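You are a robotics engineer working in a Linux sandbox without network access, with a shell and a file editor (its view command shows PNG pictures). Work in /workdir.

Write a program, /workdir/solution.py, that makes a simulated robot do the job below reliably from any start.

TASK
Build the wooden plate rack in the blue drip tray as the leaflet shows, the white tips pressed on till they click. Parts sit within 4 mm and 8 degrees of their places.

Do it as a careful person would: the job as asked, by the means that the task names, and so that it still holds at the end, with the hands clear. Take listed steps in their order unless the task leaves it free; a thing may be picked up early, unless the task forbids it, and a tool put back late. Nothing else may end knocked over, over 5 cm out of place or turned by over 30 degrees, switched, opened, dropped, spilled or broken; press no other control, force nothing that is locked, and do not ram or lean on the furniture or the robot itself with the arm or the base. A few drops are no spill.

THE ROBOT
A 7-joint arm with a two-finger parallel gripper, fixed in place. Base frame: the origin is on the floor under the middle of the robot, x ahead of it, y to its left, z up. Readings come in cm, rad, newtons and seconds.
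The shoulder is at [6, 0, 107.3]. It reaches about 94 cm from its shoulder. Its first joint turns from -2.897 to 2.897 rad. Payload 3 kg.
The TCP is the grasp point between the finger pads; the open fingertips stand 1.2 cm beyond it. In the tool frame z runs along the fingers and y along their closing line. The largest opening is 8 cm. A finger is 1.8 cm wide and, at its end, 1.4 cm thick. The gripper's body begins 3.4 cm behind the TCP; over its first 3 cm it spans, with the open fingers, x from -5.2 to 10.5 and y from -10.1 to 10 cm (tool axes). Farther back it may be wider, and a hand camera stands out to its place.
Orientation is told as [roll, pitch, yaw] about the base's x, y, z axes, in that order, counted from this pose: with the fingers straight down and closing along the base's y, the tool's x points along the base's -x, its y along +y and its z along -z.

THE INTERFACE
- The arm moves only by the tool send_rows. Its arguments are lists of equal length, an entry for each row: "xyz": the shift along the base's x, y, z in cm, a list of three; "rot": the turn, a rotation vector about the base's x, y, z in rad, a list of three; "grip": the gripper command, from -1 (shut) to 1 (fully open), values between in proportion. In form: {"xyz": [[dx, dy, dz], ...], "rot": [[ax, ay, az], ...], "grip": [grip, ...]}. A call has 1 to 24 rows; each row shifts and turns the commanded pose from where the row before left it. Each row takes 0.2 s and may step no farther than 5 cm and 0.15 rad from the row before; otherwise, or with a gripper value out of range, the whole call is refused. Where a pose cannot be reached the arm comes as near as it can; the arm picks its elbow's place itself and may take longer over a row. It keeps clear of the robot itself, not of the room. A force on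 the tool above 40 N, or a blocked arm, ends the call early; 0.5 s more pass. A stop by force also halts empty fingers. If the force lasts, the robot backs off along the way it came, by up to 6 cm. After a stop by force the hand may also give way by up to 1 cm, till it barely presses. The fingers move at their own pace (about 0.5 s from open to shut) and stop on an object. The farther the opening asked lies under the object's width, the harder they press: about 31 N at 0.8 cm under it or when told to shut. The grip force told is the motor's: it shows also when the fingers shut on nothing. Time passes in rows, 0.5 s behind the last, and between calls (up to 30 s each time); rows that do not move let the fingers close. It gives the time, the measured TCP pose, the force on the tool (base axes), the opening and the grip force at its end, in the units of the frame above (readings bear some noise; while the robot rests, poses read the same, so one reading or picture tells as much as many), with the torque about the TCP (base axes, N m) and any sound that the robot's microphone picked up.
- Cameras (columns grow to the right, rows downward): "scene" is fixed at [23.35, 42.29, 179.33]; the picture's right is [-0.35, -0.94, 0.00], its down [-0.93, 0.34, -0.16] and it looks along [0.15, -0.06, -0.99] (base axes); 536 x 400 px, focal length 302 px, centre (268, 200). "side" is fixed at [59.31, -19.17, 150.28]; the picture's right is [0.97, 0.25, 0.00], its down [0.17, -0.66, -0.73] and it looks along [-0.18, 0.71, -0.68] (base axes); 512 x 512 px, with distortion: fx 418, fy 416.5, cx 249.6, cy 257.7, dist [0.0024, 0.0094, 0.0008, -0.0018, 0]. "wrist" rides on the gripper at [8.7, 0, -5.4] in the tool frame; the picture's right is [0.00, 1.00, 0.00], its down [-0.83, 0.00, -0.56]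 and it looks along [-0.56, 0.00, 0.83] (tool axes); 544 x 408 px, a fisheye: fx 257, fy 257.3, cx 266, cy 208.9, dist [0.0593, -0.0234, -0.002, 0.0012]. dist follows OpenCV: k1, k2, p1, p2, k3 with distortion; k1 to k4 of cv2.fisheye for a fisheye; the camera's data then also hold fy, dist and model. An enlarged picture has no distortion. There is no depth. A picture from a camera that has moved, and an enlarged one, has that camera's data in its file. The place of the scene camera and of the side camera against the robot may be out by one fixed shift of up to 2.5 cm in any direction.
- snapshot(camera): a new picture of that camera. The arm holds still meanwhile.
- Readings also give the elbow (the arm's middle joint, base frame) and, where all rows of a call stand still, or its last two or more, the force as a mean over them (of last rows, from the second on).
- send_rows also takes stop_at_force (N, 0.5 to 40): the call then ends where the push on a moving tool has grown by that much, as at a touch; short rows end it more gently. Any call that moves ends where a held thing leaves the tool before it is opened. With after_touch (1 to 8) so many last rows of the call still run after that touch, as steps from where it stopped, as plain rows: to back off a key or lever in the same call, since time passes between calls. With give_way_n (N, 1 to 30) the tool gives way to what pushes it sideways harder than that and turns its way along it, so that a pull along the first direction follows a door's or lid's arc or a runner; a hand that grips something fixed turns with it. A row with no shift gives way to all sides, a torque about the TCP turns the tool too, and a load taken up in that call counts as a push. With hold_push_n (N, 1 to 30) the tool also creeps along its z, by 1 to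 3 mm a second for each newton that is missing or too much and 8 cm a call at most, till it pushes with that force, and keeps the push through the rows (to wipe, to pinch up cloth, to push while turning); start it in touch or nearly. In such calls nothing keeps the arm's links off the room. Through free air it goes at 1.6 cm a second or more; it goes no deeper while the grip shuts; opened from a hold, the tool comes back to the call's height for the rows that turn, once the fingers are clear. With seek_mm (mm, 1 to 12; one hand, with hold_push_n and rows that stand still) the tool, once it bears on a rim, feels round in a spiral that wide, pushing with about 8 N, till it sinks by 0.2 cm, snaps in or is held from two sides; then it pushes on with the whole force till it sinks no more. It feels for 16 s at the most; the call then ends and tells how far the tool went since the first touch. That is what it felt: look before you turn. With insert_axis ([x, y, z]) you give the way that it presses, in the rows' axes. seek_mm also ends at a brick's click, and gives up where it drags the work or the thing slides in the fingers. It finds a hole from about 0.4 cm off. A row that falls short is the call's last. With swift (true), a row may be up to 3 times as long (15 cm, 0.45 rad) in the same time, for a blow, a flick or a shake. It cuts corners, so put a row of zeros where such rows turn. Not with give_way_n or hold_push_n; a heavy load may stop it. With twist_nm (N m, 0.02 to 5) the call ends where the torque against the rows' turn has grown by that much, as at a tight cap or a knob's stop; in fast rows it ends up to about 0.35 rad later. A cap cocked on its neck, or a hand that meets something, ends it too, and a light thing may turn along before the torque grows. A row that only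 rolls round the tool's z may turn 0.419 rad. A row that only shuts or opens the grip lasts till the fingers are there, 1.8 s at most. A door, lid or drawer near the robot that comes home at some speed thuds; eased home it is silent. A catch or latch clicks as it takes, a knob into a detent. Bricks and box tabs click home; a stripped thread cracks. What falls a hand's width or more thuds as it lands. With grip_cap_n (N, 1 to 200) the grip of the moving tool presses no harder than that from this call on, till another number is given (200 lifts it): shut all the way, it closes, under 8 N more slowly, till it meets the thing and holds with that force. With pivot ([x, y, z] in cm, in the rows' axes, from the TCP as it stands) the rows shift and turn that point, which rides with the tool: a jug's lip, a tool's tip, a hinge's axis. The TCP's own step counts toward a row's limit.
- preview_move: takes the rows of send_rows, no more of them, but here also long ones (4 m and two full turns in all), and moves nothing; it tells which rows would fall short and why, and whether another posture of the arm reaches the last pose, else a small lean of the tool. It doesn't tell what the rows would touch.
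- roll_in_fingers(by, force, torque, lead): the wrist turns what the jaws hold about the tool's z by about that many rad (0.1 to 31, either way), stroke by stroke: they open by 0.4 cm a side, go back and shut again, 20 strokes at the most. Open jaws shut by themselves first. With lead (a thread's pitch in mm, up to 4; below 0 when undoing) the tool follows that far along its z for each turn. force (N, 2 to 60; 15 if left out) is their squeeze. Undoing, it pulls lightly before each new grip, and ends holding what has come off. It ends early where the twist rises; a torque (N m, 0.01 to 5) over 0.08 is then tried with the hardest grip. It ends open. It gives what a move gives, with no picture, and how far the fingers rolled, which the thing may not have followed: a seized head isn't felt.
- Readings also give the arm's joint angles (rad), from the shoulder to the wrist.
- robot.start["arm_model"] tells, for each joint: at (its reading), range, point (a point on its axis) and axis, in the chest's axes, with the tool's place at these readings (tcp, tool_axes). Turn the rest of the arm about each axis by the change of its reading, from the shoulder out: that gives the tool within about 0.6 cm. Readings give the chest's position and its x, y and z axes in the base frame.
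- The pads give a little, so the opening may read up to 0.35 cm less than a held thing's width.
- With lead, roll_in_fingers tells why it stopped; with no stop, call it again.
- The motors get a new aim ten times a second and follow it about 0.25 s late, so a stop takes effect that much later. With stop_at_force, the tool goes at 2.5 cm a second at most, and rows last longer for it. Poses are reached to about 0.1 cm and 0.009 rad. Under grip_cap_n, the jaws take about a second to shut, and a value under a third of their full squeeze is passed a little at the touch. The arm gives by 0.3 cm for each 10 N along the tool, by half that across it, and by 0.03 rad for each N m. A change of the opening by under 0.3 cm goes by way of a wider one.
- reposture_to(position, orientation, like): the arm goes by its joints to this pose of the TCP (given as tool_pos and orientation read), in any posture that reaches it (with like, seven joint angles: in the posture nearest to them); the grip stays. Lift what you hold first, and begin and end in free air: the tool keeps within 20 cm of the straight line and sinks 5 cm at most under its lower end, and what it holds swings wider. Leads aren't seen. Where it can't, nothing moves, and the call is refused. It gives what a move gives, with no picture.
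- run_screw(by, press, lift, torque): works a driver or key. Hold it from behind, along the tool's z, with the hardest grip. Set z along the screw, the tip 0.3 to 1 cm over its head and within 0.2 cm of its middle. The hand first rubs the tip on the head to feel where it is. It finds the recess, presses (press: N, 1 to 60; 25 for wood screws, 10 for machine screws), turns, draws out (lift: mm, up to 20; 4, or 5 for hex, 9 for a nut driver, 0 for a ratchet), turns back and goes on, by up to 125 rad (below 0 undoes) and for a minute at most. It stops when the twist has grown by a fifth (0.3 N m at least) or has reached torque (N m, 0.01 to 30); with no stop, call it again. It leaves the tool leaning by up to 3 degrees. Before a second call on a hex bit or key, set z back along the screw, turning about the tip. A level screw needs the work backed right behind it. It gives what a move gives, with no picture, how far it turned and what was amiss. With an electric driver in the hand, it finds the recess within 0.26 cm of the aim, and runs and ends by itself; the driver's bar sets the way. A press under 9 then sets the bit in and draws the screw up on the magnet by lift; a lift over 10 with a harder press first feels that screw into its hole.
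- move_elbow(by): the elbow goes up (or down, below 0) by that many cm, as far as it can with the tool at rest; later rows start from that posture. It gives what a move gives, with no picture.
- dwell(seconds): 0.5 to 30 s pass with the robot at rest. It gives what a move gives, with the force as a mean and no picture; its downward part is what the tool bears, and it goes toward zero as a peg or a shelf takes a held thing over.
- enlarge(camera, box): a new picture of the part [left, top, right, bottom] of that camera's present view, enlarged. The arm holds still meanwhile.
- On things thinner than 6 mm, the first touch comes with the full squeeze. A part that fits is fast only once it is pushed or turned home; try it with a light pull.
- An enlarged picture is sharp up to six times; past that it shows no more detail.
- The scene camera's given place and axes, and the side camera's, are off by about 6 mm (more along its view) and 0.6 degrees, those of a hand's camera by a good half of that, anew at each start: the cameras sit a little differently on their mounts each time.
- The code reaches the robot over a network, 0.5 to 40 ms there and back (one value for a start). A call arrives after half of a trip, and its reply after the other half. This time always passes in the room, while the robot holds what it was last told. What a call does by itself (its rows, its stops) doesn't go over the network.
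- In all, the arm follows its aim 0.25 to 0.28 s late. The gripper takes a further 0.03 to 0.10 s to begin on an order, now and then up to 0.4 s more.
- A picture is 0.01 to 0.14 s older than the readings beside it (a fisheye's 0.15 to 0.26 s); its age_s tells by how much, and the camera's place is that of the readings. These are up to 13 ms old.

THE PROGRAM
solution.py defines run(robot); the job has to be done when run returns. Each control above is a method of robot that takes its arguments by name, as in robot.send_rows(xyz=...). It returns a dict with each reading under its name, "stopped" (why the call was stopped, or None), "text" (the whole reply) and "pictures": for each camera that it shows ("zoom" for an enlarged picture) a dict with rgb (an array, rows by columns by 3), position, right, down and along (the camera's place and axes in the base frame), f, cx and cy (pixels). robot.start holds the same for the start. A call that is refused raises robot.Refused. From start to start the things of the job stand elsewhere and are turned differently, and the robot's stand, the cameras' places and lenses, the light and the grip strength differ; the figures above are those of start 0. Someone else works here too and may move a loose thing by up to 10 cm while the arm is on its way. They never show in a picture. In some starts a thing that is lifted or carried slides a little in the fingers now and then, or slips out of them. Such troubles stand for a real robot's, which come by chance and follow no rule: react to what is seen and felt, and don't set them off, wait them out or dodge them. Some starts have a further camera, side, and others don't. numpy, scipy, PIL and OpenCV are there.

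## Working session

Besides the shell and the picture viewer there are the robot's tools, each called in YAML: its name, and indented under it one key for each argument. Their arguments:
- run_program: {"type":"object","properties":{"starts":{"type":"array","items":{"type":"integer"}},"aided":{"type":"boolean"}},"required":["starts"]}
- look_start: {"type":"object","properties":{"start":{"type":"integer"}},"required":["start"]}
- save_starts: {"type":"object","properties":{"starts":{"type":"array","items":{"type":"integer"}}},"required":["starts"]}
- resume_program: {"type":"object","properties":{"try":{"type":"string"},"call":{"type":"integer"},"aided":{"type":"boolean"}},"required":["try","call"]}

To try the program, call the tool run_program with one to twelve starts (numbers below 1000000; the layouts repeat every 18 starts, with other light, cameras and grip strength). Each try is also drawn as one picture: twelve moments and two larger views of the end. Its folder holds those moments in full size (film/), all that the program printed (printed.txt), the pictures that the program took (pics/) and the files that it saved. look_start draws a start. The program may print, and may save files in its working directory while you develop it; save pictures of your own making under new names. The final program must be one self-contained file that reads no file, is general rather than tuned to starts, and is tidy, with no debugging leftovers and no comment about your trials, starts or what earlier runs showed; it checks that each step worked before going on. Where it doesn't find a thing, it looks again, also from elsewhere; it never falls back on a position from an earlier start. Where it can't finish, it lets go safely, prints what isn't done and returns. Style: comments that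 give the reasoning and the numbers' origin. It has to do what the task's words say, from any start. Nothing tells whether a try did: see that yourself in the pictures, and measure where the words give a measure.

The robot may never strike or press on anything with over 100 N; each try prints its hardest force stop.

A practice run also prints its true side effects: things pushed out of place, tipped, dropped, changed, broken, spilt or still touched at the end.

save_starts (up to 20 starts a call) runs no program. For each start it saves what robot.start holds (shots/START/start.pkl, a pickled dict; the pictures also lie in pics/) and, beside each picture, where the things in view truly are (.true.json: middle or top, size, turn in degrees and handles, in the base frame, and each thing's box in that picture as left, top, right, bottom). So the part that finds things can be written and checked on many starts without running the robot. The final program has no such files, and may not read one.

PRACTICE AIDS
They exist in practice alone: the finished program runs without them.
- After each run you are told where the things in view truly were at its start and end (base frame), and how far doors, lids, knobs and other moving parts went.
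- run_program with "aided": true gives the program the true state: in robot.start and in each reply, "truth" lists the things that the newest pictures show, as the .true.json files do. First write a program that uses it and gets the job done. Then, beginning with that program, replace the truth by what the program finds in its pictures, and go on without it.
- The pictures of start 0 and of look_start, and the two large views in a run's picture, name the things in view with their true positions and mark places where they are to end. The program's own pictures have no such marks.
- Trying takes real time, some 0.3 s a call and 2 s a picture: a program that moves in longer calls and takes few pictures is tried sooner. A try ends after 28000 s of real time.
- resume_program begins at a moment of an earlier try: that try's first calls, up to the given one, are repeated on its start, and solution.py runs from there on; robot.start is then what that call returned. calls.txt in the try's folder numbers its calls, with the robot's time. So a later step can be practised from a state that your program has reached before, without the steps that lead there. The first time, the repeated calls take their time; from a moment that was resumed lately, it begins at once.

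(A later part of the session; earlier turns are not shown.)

```bash
cd /workdir && cat src/a_head.py src/b_shapes.py src/c_arm.py
```

```text
"""Builds the wooden plate rack in its drip tray, in the leaflet's order.

  1 tray   2 feet between the tray's ribs, pins away from the ring   3 rails onto the pins
  4 five dowels into the back rail   5 five into the front rail   6 dark pegs into the feet
  7 white tips onto the pegs   8 cutlery cup into the ring

The fits leave about 1 mm, but the hand camera may sit 4 mm off on its mount. So the program
first calibrates that camera on the parts, and then measures each part, its seat in the fingers
and its place by fitting edge models to enlarged pictures. Lengths are in cm, angles in rad.
"""
import contextlib
import functools
import itertools

import cv2
import numpy as np
from scipy.ndimage import gaussian_filter1d
from scipy.spatial.transform import Rotation

UP = np.array([0.0, 0.0, 1.0])


class Trouble(Exception):
    """A step did not work; the caller looks again and retries, or gives up."""


class GivenUp(Exception):
    """A step has failed in all its tries."""


class Cramped(Trouble):
    """The hand has no room, or no reach, for a step."""


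class Lost(Trouble):
    """A part has left the fingers, or is not where it should be."""

    def __init__(self, part, how):
        super().__init__(f"the {part.kind} {how}")
        self.part = part


# ---------------------------------------------------------------------------------------------
# Poses

def rot(vector):
    return Rotation.from_rotvec(vector).as_matrix()


def rotvec(matrix):
    return Rotation.from_matrix(matrix).as_rotvec()


def wrap(angle):
    return (angle + np.pi) % (2 * np.pi) - np.pi


def unit(v):
    return v / np.maximum(np.linalg.norm(v, axis=-1, keepdims=True), 1e-9)


class Pose:
    """A place p and the axes R (as columns) of a frame."""

    def __init__(self, p=(0, 0, 0), R=None):
        self.p = np.array(p, float)
        self.R = np.eye(3) if R is None else np.array(R, float)

    def __call__(self, points):
        return np.asarray(points, float) @ self.R.T + self.p

    def __mul__(self, other):
        R = self.R @ other.R
        return Pose(self(other.p), 1.5 * R - 0.5 * R @ R.T @ R)  # keeps rounding from growing

    def local(self, points):
        return (np.asarray(points, float) - self.p) @ self.R

    def inv(self):
        return Pose(-self.p @ self.R, self.R.T)

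    def shifted(self, by):
        return Pose(self.p + by, self.R)

    def raised(self, by):
        return self.shifted(UP * by)

    def nudged(self, step):
        """Shifted by step[:3] and turned about its origin by step[3:], both in its own axes."""
        return self * Pose(step[:3], rot(step[3:]))

    @property
    def yaw(self):
        return np.arctan2(self.R[1, 0], self.R[0, 0])


def flat(x, y, z, yaw=0.0):
    return Pose((x, y, z), rot(UP * yaw))


FINGERS_DOWN = np.diag([-1.0, 1.0, -1.0])  # the tool's axes at orientation [0, 0, 0]


def hand_pose(p, yaw, tilt=0.0, roll=0.0):
    """The tool at p. It tilts about its closing line; a tilt over 0 lifts the camera's side."""
    return Pose(p, Rotation.from_euler("xyz", [roll, tilt, yaw]).as_matrix() @ FINGERS_DOWN)


def hand_angles(pose):
    """The yaw, tilt and roll of hand_pose."""
    return Rotation.from_matrix(pose.R @ FINGERS_DOWN).as_euler("xyz")[::-1]


# ---------------------------------------------------------------------------------------------
# The parts' shapes, measured in calibrated close-ups. Each frame has its origin under the
# middle of the upright part; the tray's y points away from its ring.

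TRAY_FLOOR, TRAY_WALL = 0.4, 1.6
RING_Y, RING_R, RING_TOP = -5.8, 3.3, 1.2
FOOT_X, FOOT_H, PIN_H = 12.5, 2.4, 1.6
FOOT_HOLE_Y, FRONT_PIN_Y, BACK_PIN_Y = -6.5, 0.5, 7.5
RAIL_H = 2.0
DOWEL_XS = (-9.0, -4.5, 0.0, 4.5, 9.0)
DOWEL_H, PEG_H, SPIGOT_H, TIP_H, CUP_H = 8.5, 11.8, 0.9, 1.87, 9.0
RAIL_HOLE, FOOT_HOLE = 1.72, 1.9  # the holes' depths
STAND_H, STAND_FLOOR = 2.7, 0.6
STAND_HOLES = [(x, y) for y in (-5.0, 0.0, 5.0) for x in (-2.5, 2.5)]
LEAFLET_LEAN = np.radians(32)

# Where in each kind of thing a rod can stand.
HOLES = {
    "stand": [(x, y, STAND_FLOOR) for x, y in STAND_HOLES],
    "rail": [(x, 0, RAIL_H - RAIL_HOLE) for x in DOWEL_XS],
    "foot": [(0, FOOT_HOLE_Y, FOOT_H - FOOT_HOLE)],
}
SHOULDER = (0, 0, PEG_H - SPIGOT_H)  # where a tip sits on a peg


def box(x0, x1, y0, y1, z0, z1):
    """A solid: its middle, its half sizes, and whether it is round about z."""
    low, high = np.array([x0, y0, z0], float), np.array([x1, y1, z1], float)
    return (low + high) / 2, np.abs(high - low) / 2, False


def rod(x, y, r, z0, z1):
    return box(x - r, x + r, y - r, y + r, z0, z1)[:2] + (True,)


SOLIDS = {
    "tray": [box(-15.3, 15.3, -10.3, 10.3, 0, TRAY_FLOOR)]
    + [box(s * 15.0, s * 15.3, -10.3, 10.3, 0, TRAY_WALL) for s in (-1, 1)]
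    + [box(-15.3, 15.3, s * 10.0, s * 10.3, 0, TRAY_WALL) for s in (-1, 1)]
    + [box(s * x, s * (x + 0.35), -8, 8, 0, 0.8) for s in (-1, 1) for x in (11.05, 13.6)],
    "ring": [rod(0, 0, RING_R, TRAY_FLOOR, RING_TOP)],
    "foot": [box(-1, 1, -9.85, 9.85, 0, FOOT_H)]
    + [rod(0, y, 0.4, FOOT_H, FOOT_H + PIN_H) for y in (FRONT_PIN_Y, BACK_PIN_Y)],
    "rail": [box(-14.3, 14.3, -1.1, 1.1, 0, RAIL_H)],
    "dowel": [rod(0, 0, 0.49, 0, DOWEL_H)],
    "peg": [rod(0, 0, 0.49, 0, PEG_H - SPIGOT_H), rod(0, 0, 0.34, PEG_H - SPIGOT_H, PEG_H)],
    "tip": [rod(0, 0, 0.8, 0, 1.45)],  # and a cone on that
    "cup": [rod(0, 0, 2.8, 0, CUP_H)],
    "stand": [box(-4.2, 4.2, -6.8, 6.8, 0, STAND_H)],
    "leaflet": [box(-21.3, 21.3, 0, 0.3, 0, 30.5)],
}

# Circles that show besides the solids' outlines: (x, y, z, radius). A bore begins 0.13 inside
# a face, where its countersink ends. Those with z under 0.5 show from below, the others from above.
CIRCLES = {
    "rail": [(x, 0, RAIL_H - 0.13, 0.515) for x in DOWEL_XS]
    + [(x, 0, z, 0.445) for x in (-FOOT_X, FOOT_X) for z in (RAIL_H - 0.13, 0.13)],
    "foot": [(0, FOOT_HOLE_Y, FOOT_H - 0.13, 0.52)],
    "stand": [(x, y, STAND_H, 0.655) for x, y in STAND_HOLES],
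    "cup": [(0, 0, CUP_H, 2.8), (0, 0, CUP_H, 2.49)],
    "ring": [(0, 0, RING_TOP, RING_R), (0, 0, RING_TOP, 2.97)],
    "tip": [(0, 0, TIP_H, 0.49)],
    "dowel": [(0, 0, DOWEL_H, 0.37)],
    "peg": [(0, 0, PEG_H, 0.24)],
}


def hand_solids(opening):
    """The gripper in the tool frame, from the data sheet and from side views of it."""
    w = opening / 2
    fingers = [b for s in (-1, 1) for b in (
        box(-0.9, 0.9, s * w, s * (w + 1.4), -0.7, 1.2),
        box(-1.0, 1.0, s * (w + 0.4), s * (w + 2.1), -1.6, -0.7),
        box(-1.1, 1.1, s * (w + 0.4), s * (w + 2.7), -3.4, -1.6))]
    body = [box(-2.2, 2.2, -10.2, 10.2, -6, -3.4), box(-3.2, 3.2, -10.4, 10.4, -11, -6),
            box(-5.3, -2.2, -4.5, 4.5, -8.5, -4.3),   # the box on its back
            box(7.9, 11.5, -1.5, 1.5, -8.5, -4.7),    # the camera
            box(3.2, 8.5, -0.7, 0.7, -10, -6.5),      # and its bracket
            box(-5, 5, -5, 5, -27, -11)]              # the wrist
    return fingers, body


def line_edge(a, b, gap=0.5):
    """Points along an edge, with its direction at each."""
    a, b = np.array(a, float), np.array(b, float)
    n = max(int(np.linalg.norm(b - a) / gap), 8)
    share = (np.arange(n) + 1.0) / (n + 1)
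    return a + share[:, None] * (b - a), np.tile(unit(b - a), (n, 1))


def arc_edge(x, y, z, r, middle=0.0, span=np.pi):
    n = int(np.clip(8 * span * np.sqrt(r / 0.5), 12, 48))
    a = middle + span * (2 * (np.arange(n) + 0.5) / n - 1)
    return (np.stack([x + r * np.cos(a), y + r * np.sin(a), z + 0 * a], 1),
            np.stack([-np.sin(a), np.cos(a), 0 * a], 1))


def box_edges(middle, half, eye):
    """The edges of the faces that are turned to the eye."""
    edges = []
    for i in range(3):
        j, k = (i + 1) % 3, (i + 2) % 3
        for sj, sk in itertools.product((-1, 1), repeat=2):
            if sj * (eye - middle)[j] > half[j] or sk * (eye - middle)[k] > half[k]:
                at, along = middle.copy(), np.eye(3)[i] * half[i]
                at[j] += sj * half[j]
                at[k] += sk * half[k]
                edges.append(line_edge(at - along, at + along))
    return edges


def rod_edges(middle, half, eye, chamfer):
    """A rod's outline: two flanks and an arc at each end. chamfer is (bottom, top)."""
    (x, y, z), r = middle, half[0]
    ends = (z - half[2] + chamfer[0], z + half[2] - chamfer[1])
    toward = np.arctan2(eye[1] - y, eye[0] - x)
    spread = np.arccos(min(r / max(np.hypot(eye[0] - x, eye[1] - y), 1e-6), 1.0))
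    edges = [line_edge(*[(x + r * np.cos(a), y + r * np.sin(a), e) for e in ends], gap=0.25)
             for a in (toward - spread, toward + spread) if spread > 0]
    for end, sign, cut in zip(ends, (-1, 1), chamfer):
        faces_eye = sign * (eye[2] - end) > 0
        side = (toward + np.pi, np.pi - spread) if faces_eye else (toward, spread)
        # Seen flatter than 45 degrees, the chamfer's inner rim makes the outline.
        grazing = abs(eye[2] - end) < np.hypot(eye[0] - x, eye[1] - y)
        if grazing:
            edges.append(arc_edge(x, y, end + sign * cut, r - cut, side[0], side[1] * 0.6))
        elif side[1] > 0:
            edges.append(arc_edge(x, y, end, r, side[0], side[1] * 0.9))
    return edges


def tray_edges(eye):
    """The tray's outline: the rounded rim of a far wall, the rounded foot of a near one."""
    edges = []
    for turn, reach, run in ((0, 15.31, 9.3), (1, 10.3, 14.3), (2, 15.31, 9.3), (3, 10.3, 14.3)):
        R = rot(UP * turn * np.pi / 2)
        out, z = (reach, 1.47) if eye @ R[:, 0] < reach else (reach - 0.17, 0.18)
        edges.append(line_edge(R @ (out, -run, z), R @ (out, run, z)))
    return edges


RODS, BARS = ("dowel", "peg"), ("foot", "rail")
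ROUND = (*RODS, "tip", "cup", "ring")
CHAMFERS = {"dowel": (0.19, 0.15), "peg": (0.19, 0.1), "foot": (0.0, 0.12), "tip": (0.08, 0.0), "cup": (0.2, 0.0)}


@functools.lru_cache(None)
def surface(kind):
    """Points on the kind's solids, near enough together that no finger passes between them."""
    gap, points = 0.7 if kind == "leaflet" else 0.4, []
    for middle, half, is_round in SOLIDS[kind]:
        grid = np.stack(np.meshgrid(*[np.linspace(-1, 1, int(2 * h / gap) + 2) for h in half]), -1).reshape(-1, 3)
        grid = grid[np.abs(grid).max(1) == 1]
        if is_round:
            grid[:, :2] = unit(grid[:, :2]) * np.abs(grid[:, :2]).max(1, keepdims=True)
        points.append(middle + half * grid[grid[:, 2] > -1])
    return np.vstack(points)


def distance_to(points, solid):
    """How far the nearest of the points is from a box; below 0 inside it."""
    if not len(points):
        return np.inf
    x, y, z = (np.abs(points - solid[0]) - solid[1]).T
    outside = np.sqrt(np.maximum(x, 0) ** 2 + np.maximum(y, 0) ** 2 + np.maximum(z, 0) ** 2)
    return (outside + np.minimum(np.maximum(np.maximum(x, y), z), 0)).min()


def corners_of(solids):
    signs = np.array(list(itertools.product((-1, 1), repeat=3)))
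    return np.vstack([middle + signs * half for middle, half, _ in solids])


@functools.lru_cache(None)
def rolled(kind, quarters):
    """The pose of a part that has rolled over by so many quarter turns, in a level frame under its middle."""
    middle, half, _ = SOLIDS[kind][0]
    turn = rot(np.eye(3)[half[:2].argmax()] * quarters * np.pi / 2)
    return Pose(UP * np.abs(turn @ half)[2], turn) * Pose(-middle)


def quarters_of(kind, pose):
    """By how many quarter turns a part at this pose has rolled over: 0 if it is upright."""
    if kind not in BARS:
        return int(pose.R[2, 2] < 0.8)
    return max(range(4), key=lambda quarters: pose.R[2] @ rolled(kind, quarters).R[2])


class Thing:
    """A part or an obstacle, with the pose at which it was last seen."""

    def __init__(self, kind, pose, home=None):
        self.kind, self.pose, self.solids = kind, pose, SOLIDS[kind]
        corners = corners_of(self.solids)
        self.middle = (corners.min(0) + corners.max(0)) / 2
        self.size = np.linalg.norm(corners - self.middle, axis=1).max()
        self.home, self.riders = None, []  # what it stands in or on, and what stands in or on it
        self.settle_on(home)

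    @property
    def quarters(self):
        return quarters_of(self.kind, self.pose)

    @property
    def centre(self):
        return self.pose(self.solids[0][0])

    def settle_on(self, home):
        if self.home:
            self.home.riders.remove(self)
        self.home = home
        if home:
            home.riders.append(self)

    def family(self):
        return [self] + [t for rider in self.riders for t in rider.family()]

    def move_to(self, pose):
        change = pose * self.pose.inv()
        for thing in self.family():
            thing.pose = change * thing.pose

    def points(self):
        return self.pose(surface(self.kind))

    def edges(self, eye):
        """Points and directions, in the thing's frame, of the edges that show from eye."""
        if self.kind == "tray":
            edges = tray_edges(eye)
        elif self.kind == "leaflet":
            edges = [line_edge((-21.3, 0, 0), (21.3, 0, 0))] + [line_edge((x, 0, 0), (x, 0, 15)) for x in (-21.3, 21.3)]
        else:
            edges = [arc_edge(*c) for c in CIRCLES.get(self.kind, []) if (eye[2] > c[2]) == (c[2] > 0.5)]
            bottom, top = CHAMFERS.get(self.kind, (0, 0))
            for k, (middle, half, is_round) in enumerate(self.solids):
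                # Pins and spigots rise from the first solid without a chamfer.
                edges += (rod_edges(middle, half, eye, (bottom * (k == 0), top)) if is_round
                          else box_edges(middle, half, eye))
        return np.vstack([e[0] for e in edges]), np.vstack([e[1] for e in edges])

    def corners(self):
        return self.pose(corners_of(self.solids))

    def gone_from(self, pose):
        """How far its corners are from where they were at that pose."""
        return np.linalg.norm(self.corners() - pose(corners_of(self.solids)), axis=1).max()

    def may_hide(self, eye, points):
        """A quick test with a ball round the thing."""
        way = unit(points - eye)
        to_middle = self.pose(self.middle) - eye
        return (np.linalg.norm(np.cross(way, to_middle), axis=1) < self.size + 0.1).any()


def blocked(eye, points, solid, margin):
    """Which of the sight lines from eye to points pass through a solid grown by margin."""
    middle, half, is_round = solid
    start, way, half = eye - middle, (points - eye).T, half + margin
    way = np.where(np.abs(way) < 1e-9, 1e-9, way)
    enter, leave = 0.0, 1.0
    if is_round:
        a, b = way[0] ** 2 + way[1] ** 2, start[:2] @ way[:2]
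        root = np.sqrt(np.maximum(b * b - a * (start[:2] @ start[:2] - half[0] ** 2), 0))
        enter, leave = np.maximum((-b - root) / a, 0), np.minimum((-b + root) / a, 1)
    for i in (2,) if is_round else (0, 1, 2):
        t0, t1 = (-half[i] - start[i]) / way[i], (half[i] - start[i]) / way[i]
        enter, leave = np.maximum(enter, np.minimum(t0, t1)), np.minimum(leave, np.maximum(t0, t1))
    return enter < leave


# ---------------------------------------------------------------------------------------------
# The arm

class Arm:
    """Absolute moves on top of the robot's relative rows."""

    def __init__(self, robot):
        self.robot = robot
        self.held = self.seat = None  # the part in the fingers, and its pose in the tool frame
        self.sounds = ""
        self.read(robot.start)
        self.opening = self.width
        model = robot.start["arm_model"]
        points = np.array(model["point"], float)
        self.shoulder = points[0] + robot.start["chest position"]
        self.span = np.linalg.norm(points[3] - points[1]) + np.linalg.norm(points[5] - points[3])
        wrist = (points[5] - model["tcp"]) @ np.array(model["tool_axes"]).T
        self.wrist_back, self.wrist_aside = -wrist[2], np.hypot(wrist[0], wrist[1])
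        low, high = model["range"][6]  # the last joint reads (bearing from the shoulder - yaw)
        self.yaw_range = (-high, -low)

    def read(self, reply):
        self.reply = reply
        roll, tilt, yaw = reply["orientation"]
        self.pose = hand_pose(reply["tool_pos"], yaw, tilt, roll)
        self.width = reply["width"]
        self.sounds += str(reply.get("heard", ""))
        self.hold(self.held, self.seat)
        return reply

    def hold(self, part, seat=None):
        self.held, self.seat = part, seat
        if part:
            part.move_to(self.pose * seat)

    def bearing(self, p):
        return np.arctan2(p[1] - self.shoulder[1], p[0] - self.shoulder[0])

    def radius(self, p):
        return np.hypot(*(p - self.shoulder)[:2])

    def outward(self, p):
        return unit((p - self.shoulder) * (1, 1, 0))

    def twist(self, pose):
        """The hand's yaw against its bearing, counted within the last joint's range."""
        middle = np.mean(self.yaw_range)
        return middle + wrap(hand_angles(pose)[0] - self.bearing(pose.p) - middle)

    def slack(self, pose):
        """How far the arm is from full stretch at this pose; below 0 it is out of reach."""
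        q = pose.p - self.wrist_back * pose.R[:, 2] - self.shoulder
        along = q @ pose.R[:, 2]
        across = np.sqrt(max(q @ q - along ** 2, 0))
        return self.span - np.hypot(along, across - self.wrist_aside)

    def can_twist(self, pose, margin):
        return self.yaw_range[0] + margin <= self.twist(pose) <= self.yaw_range[1] - margin

    def send(self, rows, **options):
        """Runs rows of (shift, turn), 24 to a call. True unless the robot stopped early."""
        grip = float(np.clip(self.opening / 4 - 1, -1, 1))
        for first in range(0, len(rows), 24):
            batch = rows[first:first + 24]
            self.read(self.robot.send_rows(xyz=[[float(v) for v in r[0]] for r in batch],
                                           rot=[[float(v) for v in r[1]] for r in batch],
                                           grip=[grip] * len(batch), **options))
            if self.held and self.width < 0.4:  # the thinnest thing held, a pin, reads 0.7
                part, self.held = self.held, None
                raise Lost(part, "has slipped out of the fingers")
            if self.reply["stopped"]:
                return False
        return True

    def route(self, a, b, step=3.5):
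        """Poses from a to b on a straight line; the yaw goes the way that the last joint allows."""
        angles = [hand_angles(a), hand_angles(b)]
        bearing = self.bearing(a.p)
        angles[0][0] = bearing + self.twist(a)
        angles[1][0] = bearing + wrap(self.bearing(b.p) - bearing) + self.twist(b)
        turn = angles[1] - angles[0]
        n = int(max(np.ceil(np.linalg.norm(b.p - a.p) / step), np.ceil(np.abs(turn).sum() / 0.145), 1))
        return [hand_pose(a.p + (b.p - a.p) * k / n, *(angles[0] + turn * k / n)) for k in range(1, n + 1)]

    def detour(self, start, end, is_clear):
        """Stops from start to end: straight, or nearer the shoulder if reach or is_clear demand it."""
        for inset in (0, 6, 12, 20):
            inner = [p.shifted(-inset * self.outward(p.p)) for p in (start, end) if inset]
            stops = [start, *inner, end]
            way = [p for a, b in zip(stops, stops[1:]) for p in self.route(a, b)]
            if all(self.slack(p) > 0.3 and is_clear(p) for p in way[:-1]):
                break
        return stops

    def move(self, *goals, step=3.5, rest=0, **options):
        """Goes through the goals, then rests for so many rows."""
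        poses = [self.pose]
        for goal in goals:
            poses += self.route(poses[-1], goal, step)
        rows = [(b.p - a.p, rotvec(b.R @ a.R.T)) for a, b in zip(poses, poses[1:])]
        return self.send(rows + [(np.zeros(3), np.zeros(3))] * rest, **options)

    def trim(self, goal, within=0.04):
        """Takes out what the joints' friction leaves of a move (about 0.1 cm and 0.01 rad)."""
        for _ in range(2):
            miss, turn = goal.p - self.pose.p, rotvec(goal.R @ self.pose.R.T)
            if np.linalg.norm(miss[:2]) <= within and abs(miss[2]) <= 0.15 and np.linalg.norm(turn) <= 0.008:
                break
            if not self.move(goal, rest=1):
                return False
        return True

    def grip(self, opening):
        self.opening = opening
        return self.send([(np.zeros(3), np.zeros(3))] * 2)
```

```bash
cd /workdir && cat src/d_view.py src/e_fit.py
```

```text
# ---------------------------------------------------------------------------------------------
# Pictures

def colours(rgb):
    """Brightness, redness and yellowness as log ratios: light and colour cast only shift them."""
    r, g, b = np.moveaxis(np.log(np.asarray(rgb, np.float32) + 8), -1, 0)
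    return np.stack([(r + g + b) / 3, r - g, g - b], -1)


def camera_pose(picture):
    axes = np.stack([picture["right"], picture["down"], picture["along"]], 1)
    return Pose(picture["position"], Rotation.from_matrix(axes).as_matrix())


class Mount:
    """The hand camera in the tool frame: as the robot tells it, and as calibrated."""

    SPREAD = (0.4, 0.4, 0.5, 0.008, 0.008, 0.008)  # how far off it may sit, by the data sheet

    def __init__(self, tool, picture):
        self.told = self.true = tool.inv() * camera_pose(picture)
        self.doubt = 0.45  # how far off the hand may show in a picture

    def error(self):
        off = self.told.inv() * self.true
        return np.concatenate([off.p, rotvec(off.R)])


class View:
    """A picture with its camera. That of the hand camera follows the mount's calibration."""

    def __init__(self, picture, mount=None, tcp=None, opening=0.0):
        self.picture, self.mount, self.opening = picture, mount, opening
        self.colours = cv2.GaussianBlur(colours(picture["rgb"]), (0, 0), 0.8)
        self.fixed = camera_pose(picture)
        if mount:
            # The camera's axes are told ten times more finely than the tool's orientation.
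            self.tool = Pose(tcp, self.fixed.R @ mount.told.R.T)

    @property
    def camera(self):
        return self.tool * self.mount.true if self.mount else self.fixed

    def project(self, points, camera=None):
        return to_pixels(self.picture, (camera or self.camera).local(points))

    def shows(self, points):
        """Which points lie in the picture and not behind the hand."""
        height, width = self.colours.shape[:2]
        local = self.camera.local(points)
        u, v = to_pixels(self.picture, local).T
        seen = (u > 3) & (u < width - 4) & (v > 3) & (v < height - 4)
        seen &= local[:, 2] > 0.5 * np.linalg.norm(local, axis=1)  # the fisheye ends at 60 degrees
        if self.mount:
            fingers, body = hand_solids(self.opening)
            points, eye = self.tool.local(points), self.mount.true.p
            # Only sight lines that lean toward the fingers by over 40 degrees can meet the hand.
            low = np.flatnonzero(seen & (eye[0] - points[:, 0] > 0.84 * (points[:, 2] - eye[2])))
            for solid in fingers + body[:1]:
                seen[low] &= ~blocked(eye, points[low], solid, self.mount.doubt)
        return seen

    def sample(self, pixels):
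        pixels = pixels.astype(np.float32)
        return cv2.remap(self.colours, pixels[..., 0], pixels[..., 1], cv2.INTER_CUBIC,
                         borderMode=cv2.BORDER_REPLICATE)


def to_pixels(picture, local):
    x, y, z = np.moveaxis(local, -1, 0)
    if picture.get("model") == "fisheye":
        r = np.hypot(x, y) + 1e-9
        a = np.arctan2(r, z)
        scale = a * (1 + sum(k * a ** (2 * i + 2) for i, k in enumerate(picture["dist"]))) / r
    else:
        scale = 1 / np.maximum(z, 1e-3)
    return np.stack([picture["cx"] - 0.5 + picture["f"] * x * scale,
                     picture["cy"] - 0.5 + picture.get("fy", picture["f"]) * y * scale], -1)


class Chart:
    """A level grid on which pictures are laid out as if seen from straight above."""

    def __init__(self, frame, half_x, half_y, cell):
        self.frame, self.cell = frame, cell
        self.xs, self.ys = np.arange(-half_x, half_x, cell), np.arange(-half_y, half_y, cell)

    def points(self, height):
        x, y = np.meshgrid(self.xs, self.ys)
        return self.frame(np.stack([x, y, 0 * x + height], -1))

    def cells(self, points):
        return (self.frame.local(points)[..., :2] - (self.xs[0], self.ys[0])) / self.cell

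    def shade(self, things, eye, height):
        """Where the things show when the view from eye is laid out at this height."""
        mask = np.zeros((len(self.ys), len(self.xs)), np.uint8)
        for corners in [c for thing in things for c in thing.corners().reshape(-1, 8, 3)]:
            stretch = (eye[2] - self.frame.p[2] - height) / np.maximum(eye[2] - corners[:, 2:], 1.0)
            outline = np.rint(self.cells(eye + (corners - eye) * stretch)).astype(np.int32)
            cv2.fillConvexPoly(mask, cv2.convexHull(outline), 1)
        return cv2.dilate(mask, np.ones((3, 3), np.uint8)) > 0

    def lay(self, views, height, known=()):
        """The colours at this height over the frame, and where a view shows them past known things."""
        points = self.points(height)
        total, weights = 0.0, 1e-12
        for view in views:
            rays = view.camera.p - points
            # Near and steep views count far more: they are sharper, and less is hidden in them.
            weight = (rays[..., 2] / (rays ** 2).sum(-1)) ** 4 * 1e6
            weight = weight * view.shows(points.reshape(-1, 3)).reshape(weight.shape)
            weight = weight * ~self.shade(known, view.camera.p, height)
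            total = total + view.sample(view.project(points)) * weight[..., None]
            weights = weights + weight
        return (total / weights[..., None]).astype(np.float32), weights > 1e-9

    def pose_at(self, column, row, yaw=0.0):
        return self.frame * flat(self.xs[0] + column * self.cell, self.ys[0] + row * self.cell, 0, yaw)


def rough_tray(view, frame, half):
    """The blue patch that is most like the tray, at the frame's height: (likeness, pose) or None."""
    chart = Chart(frame, half, half, 0.4)
    image, seen = chart.lay([view], 1.0)
    outlines, best = [], None
    for limit in (-0.45, -0.33, -0.22, -0.12):  # glare and colour cast make the blue paler
        patches = ((image[..., 1] + image[..., 2] < limit) & seen).astype(np.uint8)
        patches = cv2.morphologyEx(patches, cv2.MORPH_OPEN, np.ones((2, 2), np.uint8))
        outlines += cv2.findContours(patches, cv2.RETR_EXTERNAL, cv2.CHAIN_APPROX_SIMPLE)[0]
    for outline in outlines:
        (column, row), sides, angle = cv2.minAreaRect(outline)
        long, short = max(sides) * chart.cell, min(sides) * chart.cell
        if short < 9:
            continue
        scale = np.sqrt(30.6 * 20.6 / (long * short))
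        filled = cv2.contourArea(outline) / (sides[0] * sides[1])
        likeness = filled - abs(np.log(long / short / (30.6 / 20.6))) - abs(np.log(scale))
        if best is None or likeness > best[0]:
            best = likeness, chart.pose_at(column - 0.5, row - 0.5, np.radians(angle + 90 * (sides[0] < sides[1])))
    return best


# ---------------------------------------------------------------------------------------------
# Fitting edge models to pictures

def visible_edges(thing, view, others):
    """The thing's edge points (in its frame) that nothing hides in this view, and their directions."""
    eye = view.camera.p
    points, along = thing.edges(thing.pose.local(eye))
    world = thing.pose(points)
    seen = view.shows(world)
    for other in others:
        if other is not thing and seen.any() and other.may_hide(eye, world[seen]):
            margin = -0.08 if other is thing.home or other.kind == "tray" else 0.06
            for solid in other.solids:
                seen &= ~blocked(other.pose.local(eye), other.pose.local(world), solid, margin)
    if len(thing.solids) > 1 and thing.kind != "tray":
        for solid in thing.solids:
            seen &= ~blocked(thing.pose.local(eye), points, solid, -0.15)
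    return points[seen], along[seen]


class Profiles:
    """How strong an edge the picture has at each distance across each point of a model's edges."""

    STEP = 0.5  # px

    def __init__(self, thing, view, others, reach):
        self.thing, self.view = thing, view
        self.points, along = visible_edges(thing, view, others)
        if len(self.points) < 6:
            self.points = self.points[:0]
            return
        self.start = view.project(thing.pose(self.points))
        along = unit(view.project(thing.pose(self.points + 0.01 * along)) - self.start)
        self.across = along[:, ::-1] * (-1, 1)
        self.scale = np.linalg.norm(self.slopes(), axis=1)  # px to a cm
        # An enlarged picture is the blurrier the more it is enlarged.
        self.blur = float(np.clip(view.picture["f"] / 900, 1, 2))
        n = int(min(reach * self.scale.max(), 90) / self.STEP + 8 * self.blur)
        self.offsets = np.arange(-n, n + 1) * self.STEP
        lines = self.start[:, None] + self.offsets[:, None] * self.across[:, None]
        values = np.mean([view.sample(lines + k * self.blur * along[:, None]) for k in (-1.5, 0, 1.5)], 0)
        change = gaussian_filter1d(values, self.blur, axis=1, order=1) * self.blur / self.STEP
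        # The tray's own shading is as strong as its outline, so only its colour counts.
        strength = (np.abs(change[..., 1] + change[..., 2]) * 0.5 if thing.kind == "tray"
                    else np.linalg.norm(change * (1, 2, 1.5), axis=2))
        self.raw = strength
        # A change of 1.5 % a pixel is about what grain and the wood's figure give.
        self.strength = strength ** 2 / (strength ** 2 + 0.02 ** 2)
        self.peaks = (strength >= np.roll(strength, 1, 1)) & (strength > np.roll(strength, -1, 1))
        self.peaks[:, [0, -1]] = False

    def slopes(self):
        """How each point moves across its edge in the picture as it moves in the world."""
        world, camera = self.thing.pose(self.points), self.view.camera
        here = self.view.project(world, camera)
        return np.stack([((self.view.project(world + 0.01 * axis, camera) - here) * self.across).sum(1) / 0.01
                         for axis in np.eye(3)], 1)

    def jacobian(self, frame, slopes):
        arms = self.thing.pose(self.points) - frame.p
        return np.hstack([slopes @ frame.R, np.cross(arms, slopes) @ frame.R])

    def misses(self, width):
        """For each point: the way in px to its likeliest edge within about width cm, and its weight."""
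        now = ((self.view.project(self.thing.pose(self.points)) - self.start) * self.across).sum(1)
        window = np.maximum(width * self.scale, 1.2 * self.blur)
        merit = self.peaks * self.strength * np.exp(-0.5 * ((self.offsets - now[:, None]) / window[:, None]) ** 2)
        best = np.clip(merit.argmax(1), 1, len(self.offsets) - 2)
        rows = np.arange(len(best))
        a, b, c = (self.raw[rows, best + k] for k in (-1, 0, 1))
        found = self.offsets[best] + self.STEP * np.clip(0.5 * (a - c) / np.minimum(a - 2 * b + c, -1e-9), -1, 1)
        miss = found - now
        return miss, merit[rows, best] / (1 + (2 * miss / window) ** 2)


class Freedom:
    """Things that may shift and turn together, by about `spread` along and about a frame's axes."""

    def __init__(self, things, frame, spread):
        self.things, self.frame, self.spread = things, frame, np.array(spread, float)
        self.moved = {t for thing in things for t in thing.family()}
        self.gone = np.zeros(6)

    def step(self, by):
        moved = self.frame.nudged(by)
        for thing in self.moved:
            thing.pose = moved * (self.frame.inv() * thing.pose)
        self.frame, self.gone = moved, self.gone + by


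def search(freedom, views, others):
    """Tries a grid of steps in the three freest directions, so that the fit starts on the right edges."""
    size = max(np.linalg.norm(t.corners() - freedom.frame.p, axis=1).max() for t in freedom.things)
    travel = 2 * freedom.spread * (1, 1, 1, size, size, size)
    axes = np.argsort(-travel)[:3]
    counts = np.clip(np.ceil(travel[axes] / 0.08), 0, 9).astype(int)
    steps = np.zeros((np.prod(2 * counts + 1), 6))
    steps[:, axes] = np.array(list(itertools.product(*[np.arange(-n, n + 1) / max(n, 1) for n in counts])))
    likely = -0.01 * (steps ** 2).sum(1)
    steps *= 2 * freedom.spread
    pitch = (travel[axes] / np.maximum(counts, 1)).max()
    total, count = 0.0, 0
    for thing, view in itertools.product(freedom.things, views):
        edges = Profiles(thing, view, others, 1.5 * travel.max())
        if len(edges.points):
            soft = max(0.4 * pitch * np.median(edges.scale), 0.7) / edges.STEP
            ridge = gaussian_filter1d(edges.strength * edges.peaks, soft, axis=1) * 2.5 * soft
            ridge = np.minimum(ridge, 1)
            moves = edges.jacobian(freedom.frame, edges.slopes()).astype(np.float32) @ steps.T.astype(np.float32)
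            index = np.clip(np.rint(moves / edges.STEP).astype(np.int32) + ridge.shape[1] // 2, 0, ridge.shape[1] - 1)
            total, count = total + np.take_along_axis(ridge, index, 1).sum(0), count + len(ridge)
    if count:
        freedom.step(steps[np.argmax(total / count + likely)])


def fit(freedoms, views, others, mount=None, widths=(0.15, 0.08, 0.04, 0.03)):
    """Least squares on the edges, in ever narrower windows; with a mount, that is fitted too.

    Returns for each thing the share of its visible edge points that lie on an edge, and their number.
    """
    things = list(dict.fromkeys(t for f in freedoms for t in f.things))
    spread = np.concatenate([f.spread for f in freedoms] + [Mount.SPREAD] * bool(mount))
    free = spread > 0
    edges = [Profiles(t, v, others, 3 * widths[0]) for t in things for v in views]
    edges = [e for e in edges if len(e.points)]
    for width in np.repeat(widths, 2) if edges else ():
        rows, misses = [], []
        for e in edges:
            slopes = e.slopes()
            miss, weight = e.misses(width)
            # Neighbouring points err alike, so each counts as good to only 1 px and 0.3 mm.
            weight = np.sqrt(weight) / np.hypot(e.blur, 0.03 * e.scale)
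            blocks = [e.jacobian(f.frame, slopes) * (e.thing in f.moved) for f in freedoms]
            if mount:
                blocks.append(-e.jacobian(e.view.camera, slopes))
            rows.append(np.hstack(blocks)[:, free] * weight[:, None])
            misses.append(miss * weight)
        gone = np.concatenate([f.gone for f in freedoms] + ([mount.error()] if mount else []))
        step = np.zeros(len(spread))
        step[free] = np.linalg.lstsq(np.vstack(rows + [np.diag(1 / spread[free])]),
                                     np.concatenate(misses + [-gone[free] / spread[free]]), rcond=None)[0]
        for k, freedom in enumerate(freedoms):
            freedom.step(step[6 * k:6 * k + 6])
        if mount:
            mount.true = mount.true.nudged(step[-6:])
    weights = {t: np.concatenate([e.misses(0.08)[1] for e in edges if e.thing is t] + [[]]) for t in things}
    return {t: (w.mean() if len(w) else 0.0, len(w)) for t, w in weights.items()}


def scan_along(thing, views, others):
    """Slides a bar along itself, and turns a foot end for end, to where it matches best.

    Its long edges match at any such pose, and its holes at each pitch, so a fit can't do this.
    """
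    start = thing.pose
    axis = start.R[:, thing.solids[0][1].argmax()]

    def score(pose):
        thing.pose = pose
        edges = [Profiles(thing, view, others, 0.4) for view in views]
        # Only what a shift moves across counts: holes, pins and ends.
        return sum((e.misses(0.2)[1] - 0.4) @ (np.abs(unit(e.slopes()) @ axis) > 0.3) for e in edges if len(e.points))

    poses = [start.shifted(shift * axis) * flat(0, 0, 0, turn) for shift in np.arange(-10.5, 10.6, 0.125)
             for turn in ((0, np.pi) if thing.kind == "foot" else (0,))]
    thing.pose = start
    other = np.array([thing.gone_from(pose) > 0.3 for pose in poses])
    # A hole has some 25 edge points; another pose has to explain a good part of one more.
    scores = np.array([score(pose) for pose in poses]) - 8 * other
    thing.pose = start
    note("scan", thing.kind, scores[~other].max(), scores[other].max())
    if other[scores.argmax()]:
        thing.move_to(poses[scores.argmax()])


def on_bench(thing, shift, turn, helpers=()):
    """The freedom of a thing that stands on something level."""
    turn *= thing.kind not in ROUND or thing.quarters > 0
    return Freedom([thing, *helpers], flat(*thing.pose(thing.middle * UP), thing.pose.yaw), (shift, shift, 0, 0, 0, turn))


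def locate(freedom, views, others):
    """Search, then fit. Returns the share of edge points that match, and their number."""
    search(freedom, views, others)
    scores = np.array(list(fit([freedom], views, others).values()))
    count = scores[:, 1].sum()
    return scores[:, 0] @ scores[:, 1] / max(count, 1), count
```

```bash
cd /workdir && cat src/f_find.py src/g_plan.py
```

```text
# ---------------------------------------------------------------------------------------------
# Finding things

def ramp(values, low, high):
    return np.clip((values - low) / (high - low), 0, 1)


# How well a colour, taken against the bench's, suits a part. Beech is about 0.09 redder than
# the bench, and white is 0.25 less red and yellow together.
def wooden(c):
    return ramp(c[..., 1], 0.015, 0.065) * ramp(c[..., 2], 0.36, 0.28)  # but no yellow cloth


def whitish(c):
    tint = c[..., 1] + c[..., 2]
    return ramp(tint, -0.04, -0.15) * ramp(tint, -0.6, -0.42) * ramp(c[..., 0], -0.35, -0.15)


def blue(c):
    return ramp(c[..., 1] + c[..., 2], -0.3, -0.5)


def bright(c):
    return np.clip(c[..., 0], -0.7, 0.15) / 0.7 * (np.abs(c[..., 1] + c[..., 2]) < 0.15)


def pale_wood(c):
    """A dowel is far redder and yellower than the bench, and a little brighter and yellower than a stand."""
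    return np.clip(2 * np.maximum(c[..., 0], -0.35) + 8 * (c[..., 1] + c[..., 2]), 0, 1.8) * (c[..., 2] < 0.3)


def bare(c):
    return (np.abs(c[..., 1]) < 0.045) & (np.abs(c[..., 2]) < 0.1) & (c[..., 1] + c[..., 2] > -0.13)


def slab_pattern(half_x, half_y):
    """A rectangle that has the colour, between four strips that lack it."""
    def regions(x, y):
        x, y = np.abs(x) - half_x, np.abs(y) - half_y
        return [((x < -0.1) & (y < -0.1), 1.0),
                ((np.abs(x - 0.9) < 0.5) & (y < 0), -0.5), ((np.abs(y - 0.9) < 0.5) & (x < 0), -0.5)]
    return regions


def round_pattern(*bands):
    return lambda x, y: [((np.hypot(x, y) >= low) & (np.hypot(x, y) < high), w) for low, high, w in bands]


def leaflet_pattern(x, y):
    """The white margin along the leaflet's lower edge, with none before it or beside it."""
    along = np.abs(x) < 21.3
    return [(along & (y > 0.2) & (y < 1.4), 1.0), (along & (y < -0.3) & (y > -1.5), -0.7),
            (~along & (np.abs(x) < 24) & (y > 0) & (y < 1.4), -0.3)]


# Kind: the height of what is looked for, its colour, its pattern, its reach, and the turns to try.
HALF_TURN = np.radians(np.arange(0, 180, 2.0))
PATTERNS = {
    "tray": (1.0, blue, slab_pattern(15.3, 10.3), 20.0, HALF_TURN),
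    "stand": (STAND_H, wooden, slab_pattern(4.2, 6.8), 9.5, HALF_TURN[::2]),
    "rail": (RAIL_H, wooden, slab_pattern(14.3, 1.1), 16.0, HALF_TURN),
    "foot": (FOOT_H, wooden, slab_pattern(1.0, 9.85), 11.5, HALF_TURN),
    "dowel": (0.5, pale_wood, slab_pattern(0.49, DOWEL_H / 2), 6.0, HALF_TURN[::2]),  # these two as they lie
    "peg": (0.5, wooden, slab_pattern(0.49, PEG_H / 2), 7.6, HALF_TURN[::2]),
    "tip": (1.1, whitish, round_pattern((0, 0.7, 1.0), (1.4, 2.2, -1.3)), 2.4, [0.0]),
    "cup": (CUP_H, bright, round_pattern((0, 2.2, -1.0), (2.45, 2.85, 1.0)), 3.0, [0.0]),
    "leaflet": (0.0, whitish, leaflet_pattern, 24.5, np.radians(np.arange(-30, 31, 1.5))),
}


def candidates(kind, chart, views, bench, known, count):
    """The poses on the chart that best match the kind's pattern, each with its likeness (up to 1)."""
    height, colour, regions, reach, turns = PATTERNS[kind]
    image, seen = chart.lay(views, height, [t for t in known if t.kind not in ("tray", "ring")])
    values = (colour(image - bench.colour) * seen).astype(np.float32)
    n = int(reach / chart.cell)
    x, y = np.meshgrid(*[np.arange(-n, n + 1) * chart.cell] * 2)
    scores = []
    for turn in turns:
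        c, s = np.cos(turn), np.sin(turn)
        kernel = sum(mask * weight / mask.sum() for mask, weight in regions(c * x + s * y, c * y - s * x))
        scores.append(cv2.filter2D(values, -1, kernel.astype(np.float32), borderType=cv2.BORDER_CONSTANT))
    best, which = np.max(scores, 0), np.argmax(scores, 0)
    if bench.plain is not None and kind == "tip":  # cloths and the leaflet have white patches too
        best *= ramp(bench.read(bench.plain, chart.points(0)), 0.1, 0.7)
    found = []
    for _ in range(count):
        row, column = np.unravel_index(best.argmax(), best.shape)
        found.append((min(best[row, column], 1.0), chart.pose_at(column, row, turns[which[row, column]])))
        cv2.circle(best, (int(column), int(row)), int(1.8 / chart.cell), -1.0, -1)
    return found


def find(kind, bench, views, others):
    """The best thing of this kind on the bench that is none of the others, and its merit."""
    best = None, 0.0
    for likeness, pose in candidates(kind, bench.chart, views, bench, others, 6):
        if likeness <= best[1]:
            break
        # Only its hole and its pins tell which way round a foot lies.
        for turn in (0.0, np.pi) if kind == "foot" else (0.0,):
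            lean = Pose(R=rot((-LEAFLET_LEAN * (kind == "leaflet"), 0, 0)))
            thing = Thing(kind, pose * flat(0, 0, 0, turn) * lean)
            share, count = locate(on_bench(thing, 0.25, 0.012), views, others)
            if count >= 10 and likeness * share > best[1]:
                best = thing, likeness * share
    return best


class Bench:
    """The bench's colour, and a map of where its top is free of anything but the job's parts."""

    def __init__(self, tray, views):
        self.top = tray.pose.p[2]
        self.chart = Chart(tray.pose * flat(0, -2, 0), 58, 33, 0.25)
        image, seen = Chart(self.chart.frame, 28, 16, 0.5).lay(views, 0.0, [tray])
        self.colour = np.median(image[seen], 0)
        self.room = self.plain = None

    def map(self, views, things):
        """Notes for each cell how far it is to the bench's edge, the leaflet or a cloth."""
        parts = [t for t in things if t.kind != "leaflet"]
        image, seen = self.chart.lay(views, 0.0, parts)
        hidden = np.any([self.chart.shade(parts, view.camera.p, 0.0) for view in views], 0)
        free = np.where(seen, bare(image - self.colour), hidden).astype(np.uint8)
        self.plain = cv2.blur(free.astype(np.float32), (21, 21))
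        # Specks as small as a tip are no clutter, and neither is the hem round a known part.
        free = cv2.morphologyEx(free, cv2.MORPH_OPEN, cv2.getStructuringElement(cv2.MORPH_ELLIPSE, (7, 7)))
        free = cv2.morphologyEx(free, cv2.MORPH_CLOSE, cv2.getStructuringElement(cv2.MORPH_ELLIPSE, (15, 15)))
        labels = cv2.connectedComponents(free)[1]
        free = labels == labels[len(labels) // 2, labels.shape[1] // 2]
        self.room = cv2.distanceTransform(np.pad(free, 1).astype(np.uint8), cv2.DIST_L2, 3)[1:-1, 1:-1] * self.chart.cell

    def covered(self, things):
        """The cells under these things."""
        return self.chart.shade(things, self.chart.frame.p + 1e4 * UP, 0.0)

    def gaps(self, cells):
        """How far each cell is from the nearest of these."""
        return cv2.distanceTransform((~cells).astype(np.uint8), cv2.DIST_L2, 3) * self.chart.cell

    def read(self, grid, points):
        column, row = np.moveaxis(np.rint(self.chart.cells(points)).astype(int), -1, 0)
        return grid[np.clip(row, 0, len(grid) - 1), np.clip(column, 0, grid.shape[1] - 1)]


def brightness_along(thing, views, others, heights):
    """The median brightness on a rod's axis at these heights, wherever it shows."""
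    found = []
    for view in views:
        points = thing.pose(np.outer(heights, UP))
        seen = view.shows(points)
        for other in others:
            if other is not thing and other.kind in ("dowel", "peg", "cup"):
                seen &= ~blocked(other.pose.local(view.camera.p), other.pose.local(points), other.solids[0], 0.1)
        found += list(view.sample(view.project(points)[None])[0, seen])
    return np.median(found, 0) if found else np.full(3, np.nan)


# ---------------------------------------------------------------------------------------------
# Choosing grips

WIDTHS = {"foot": 2.0, "rail": 2.2, "dowel": 1.0, "peg": 1.0, "tip": 1.6, "cup": 5.6,
          "ring": 0.4}  # the fingers go inside the ring, which takes them up to 2.2 apart
# Leaning the hand outward lengthens the reach by about 2 cm for each 0.1 rad.
TILTS = (0.0, 0.12, -0.12, 0.25, -0.25, 0.38, -0.38, 0.5, -0.5, 0.62, -0.62, 0.75)


class Grip:
    """The tool's pose in a part's frame, the width that it closes on, and how much it is disliked."""

    def __init__(self, point, yaw, tilt, width, cost=0.0, floor=None, span=None):
        self.pose = hand_pose(point, yaw, tilt)
        if floor is not None:  # the fingertips' lowest corner stays at this height
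            self.pose.p[2] = floor + 1.2 * np.cos(tilt) + 0.9 * abs(np.sin(tilt))
        self.width, self.cost = width, cost + 4 * abs(tilt) + 0.5 * (tilt != 0)
        self.span = span or width  # what the open fingers have to straddle


SHUT = Grip((0, 0, 0), 0, 0, 0.0)  # for pressing with the fingertips


def off_centre(by):
    """The cost of holding a bar off its centre of mass, where it may swing in the fingers."""
    return 12.0 + abs(by) if by else 0.0


def lying_grips(kind, quarters):
    """The ways to hold a part that has rolled over: from above and across it."""
    rest = rolled(kind, quarters)
    half = np.abs(rest.R @ SOLIDS[kind][0][1])
    along = half[:2].argmax()
    if kind in RODS:
        # A rod's weight is nothing to the pads, so its very end will do if no more of it is free.
        # The fingertips pass 0.36 under its axis.
        end, floor, tilts = half[along], 0.13, TILTS + (0.69,)
        offsets = [(0, 1)] + [(s * by, cost) for s in (-1, 1) for by, cost in ((end - 1.2, 0), (end / 2, 1), (end, 12))]
    else:
        floor, tilts = 0.35, TILTS
        offsets = [(by, off_centre(by)) for by in ((0, 2, -2, 4, -4) if kind == "rail" else (-1.8, 2.8, -3.6, 4.8))]
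    found = [Grip(np.eye(3)[along] * by, along * np.pi / 2 + turn, tilt, 2 * half[1 - along], cost, floor)
             for by, cost in offsets for turn in (0, np.pi) for tilt in tilts]
    if kind in RODS:
        # The closing fingers square a rod up, so one that lies across the reach can be taken askew.
        found += [Grip((0, 0, 0), np.pi / 2 + turn + skew, tilt, 1.0, 8 + 8 * abs(skew), floor,
                       span=1.0 / np.cos(skew) + 2.1 * abs(np.tan(skew)))
                  for skew in (-0.9, -0.45, 0.45, 0.9) for turn in (0, np.pi) for tilt in TILTS if abs(tilt) < 0.4]
    for grip in found:
        grip.pose = rest.inv() * grip.pose
    return found


@functools.lru_cache(None)
def grips(kind, quarters):
    """All ways to hold a kind of part, the best first."""
    if quarters:
        return sorted(lying_grips(kind, quarters), key=lambda grip: grip.cost)
    found, width = [], WIDTHS[kind]
    for tilt in TILTS:
        if kind == "foot":
            # The fingertips must stay over the tray's wall, which stands 1.2 over its floor.
            found += [Grip((0, y, 0), yaw, tilt, width, off_centre(y), floor=1.42)
                      for y in (0, -2, 2, -4, 4, -6) for yaw in (np.pi / 2, -np.pi / 2)]
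            # The middle pin is over the foot's centre of mass and can be held from any side.
            # The back pin is the last resort for a foot that is otherwise out of reach.
            # Closed along the foot, the pads keep that pin from tipping by their shape.
            found += [Grip((0, y, 0), yaw, tilt, 0.8, cost, floor=FOOT_H + 0.15)
                      for yaw in np.radians(np.arange(0, 360, 15))
                      for y, cost in ((FRONT_PIN_Y, 2.0), (BACK_PIN_Y, 26 + 8 * abs(np.sin(yaw))))]
        elif kind == "rail":
            found += [Grip((x, 0, 0), 0, tilt, width, off_centre(x), floor=0.35) for x in (0, 2, -2, 4, -4, 6, -6)]
        elif kind == "tip":
            found.append(Grip((0, 0, 0), 0, tilt, width, floor=0.2))
        elif kind == "ring":
            found.append(Grip((0, 0, 0), 0, tilt, width, 10 * abs(tilt), floor=TRAY_FLOOR + 0.18))
        else:
            height = {"dowel": DOWEL_H - 1.4, "peg": PEG_H - SPIGOT_H - 1.0, "cup": CUP_H - 1.1}[kind]
            found.append(Grip((0, 0, height), 0, tilt, width))
    return sorted(found, key=lambda grip: grip.cost)


def alike(kind, pose):
    """The poses in which a part is just the same as in this one."""
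    if kind in RODS and quarters_of(kind, pose):  # the same side stays up; a dowel's ends are alike
        return [pose] + [pose * Pose(UP * DOWEL_H, rot((0, np.pi, 0)))] * (kind == "dowel")
    turns = 24 if kind in ROUND else 2 if kind == "rail" else 1
    return [pose * flat(0, 0, 0, 2 * np.pi * k / turns) for k in range(turns)]


def is_fair(hand):
    """True if the hand tilts by 0.93 rad at most and its closing line is about level.

    Beyond that the wrist nears its joints' ends, and the forearm comes low.
    """
    return hand.R[2, 2] < -0.6 and abs(hand.R[2, 1]) < 0.35


class Site:
    """What is in the hand's way round one place."""

    def __init__(self, arm, bench, things, part, pose, reserve):
        self.arm, self.bench, self.part, self.reserve = arm, bench, part, reserve
        # The ring takes the tray along, and all that stands in it.
        along, change = part.home.family() if part.kind == "ring" else [], pose * part.pose.inv()
        points = np.vstack([change(t.points()) if t in along else t.points() for t in things if t is not part])
        apart = np.linalg.norm((points - pose.p)[:, :2], axis=1)
        self.points = points[apart < 14 + 1.5 * part.size + 0.8 * (points[:, 2] - bench.top)]

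    def judge(self, hand, grip, part_pose):
        """The cost of this pose of the hand (inf if it won't do), and the opening to use there.

        All things stand on the bench, so a hand that is clear here is also clear straight above.
        """
        if not is_fair(hand):
            return np.inf, None
        high = Pose((*hand.p[:2], self.bench.top + 26), hand.R)
        slack = min(self.arm.slack(hand), self.arm.slack(high) + 0.5)
        if slack < 0.4 + 2 * self.reserve or not self.arm.can_twist(hand, 0.1 + self.reserve / 2):
            return np.inf, None
        local = hand.local(self.points)
        own = hand.local(part_pose(surface(self.part.kind)))
        body = hand_solids(0)[1]
        free = min(min(distance_to(local, s), distance_to(own, s) + 0.2) for s in body)
        corners = hand(corners_of(body))
        free = min(free, corners[:, 2].min() - self.bench.top - 0.6)
        if free < 0.15 + self.reserve:
            return np.inf, None
        cost = 1.5 * max(1.6 - free, 0) + 0.6 * max(3.0 - slack, 0) + 0.15 * abs(self.arm.twist(hand))
        low = corners[corners[:, 2] < self.bench.top + 3]
        cost += 3 * (self.bench.read(self.bench.room, low) == 0).any()  # a cloth may lie there
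        local = local[(np.abs(local[:, 0]) < 2.0) & (np.abs(local[:, 1]) < 8)]
        best = np.inf, None
        for play in (0.9, 0.6, 0.4, 0.25):
            opening = min(grip.span + 2 * play, 8.0)
            # The fingers sweep all the way from this opening to the part.
            fingers = hand_solids(opening)[0] + hand_solids(grip.width)[0]
            gap = min(play, min(distance_to(local, s) for s in fingers))
            if gap >= self.reserve - 0.15:
                best = min(best, (cost + 3 * max(0.6 - gap, 0) + 0.3 * (0.9 - play), opening))
        return best

    def best(self, grip, pose):
        """The cheapest (cost, hand, opening) for this grip on the part at this pose."""
        found = np.inf, None, None
        for same in alike(self.part.kind, pose):
            cost, opening = self.judge(same * grip.pose, grip, same)
            if cost < found[0]:
                found = cost, same * grip.pose, opening
        return found


def choose_grip(kind, stops, limit=np.inf):
    """The cheapest grip that serves at all stops, each a (site, pose of the part).

    Returns its cost, the grip, and the hand and the opening at the first stop.
    """
    best = limit, None, None, None
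    for grip in grips(kind, quarters_of(kind, stops[0][1])):
        cost, first = grip.cost, None
        for site, pose in stops:
            if cost < best[0]:
                extra, *hand_and_opening = site.best(grip, pose)
                cost, first = cost + extra, first or hand_and_opening
        if cost < best[0]:
            best = cost, grip, *first
    return best
```

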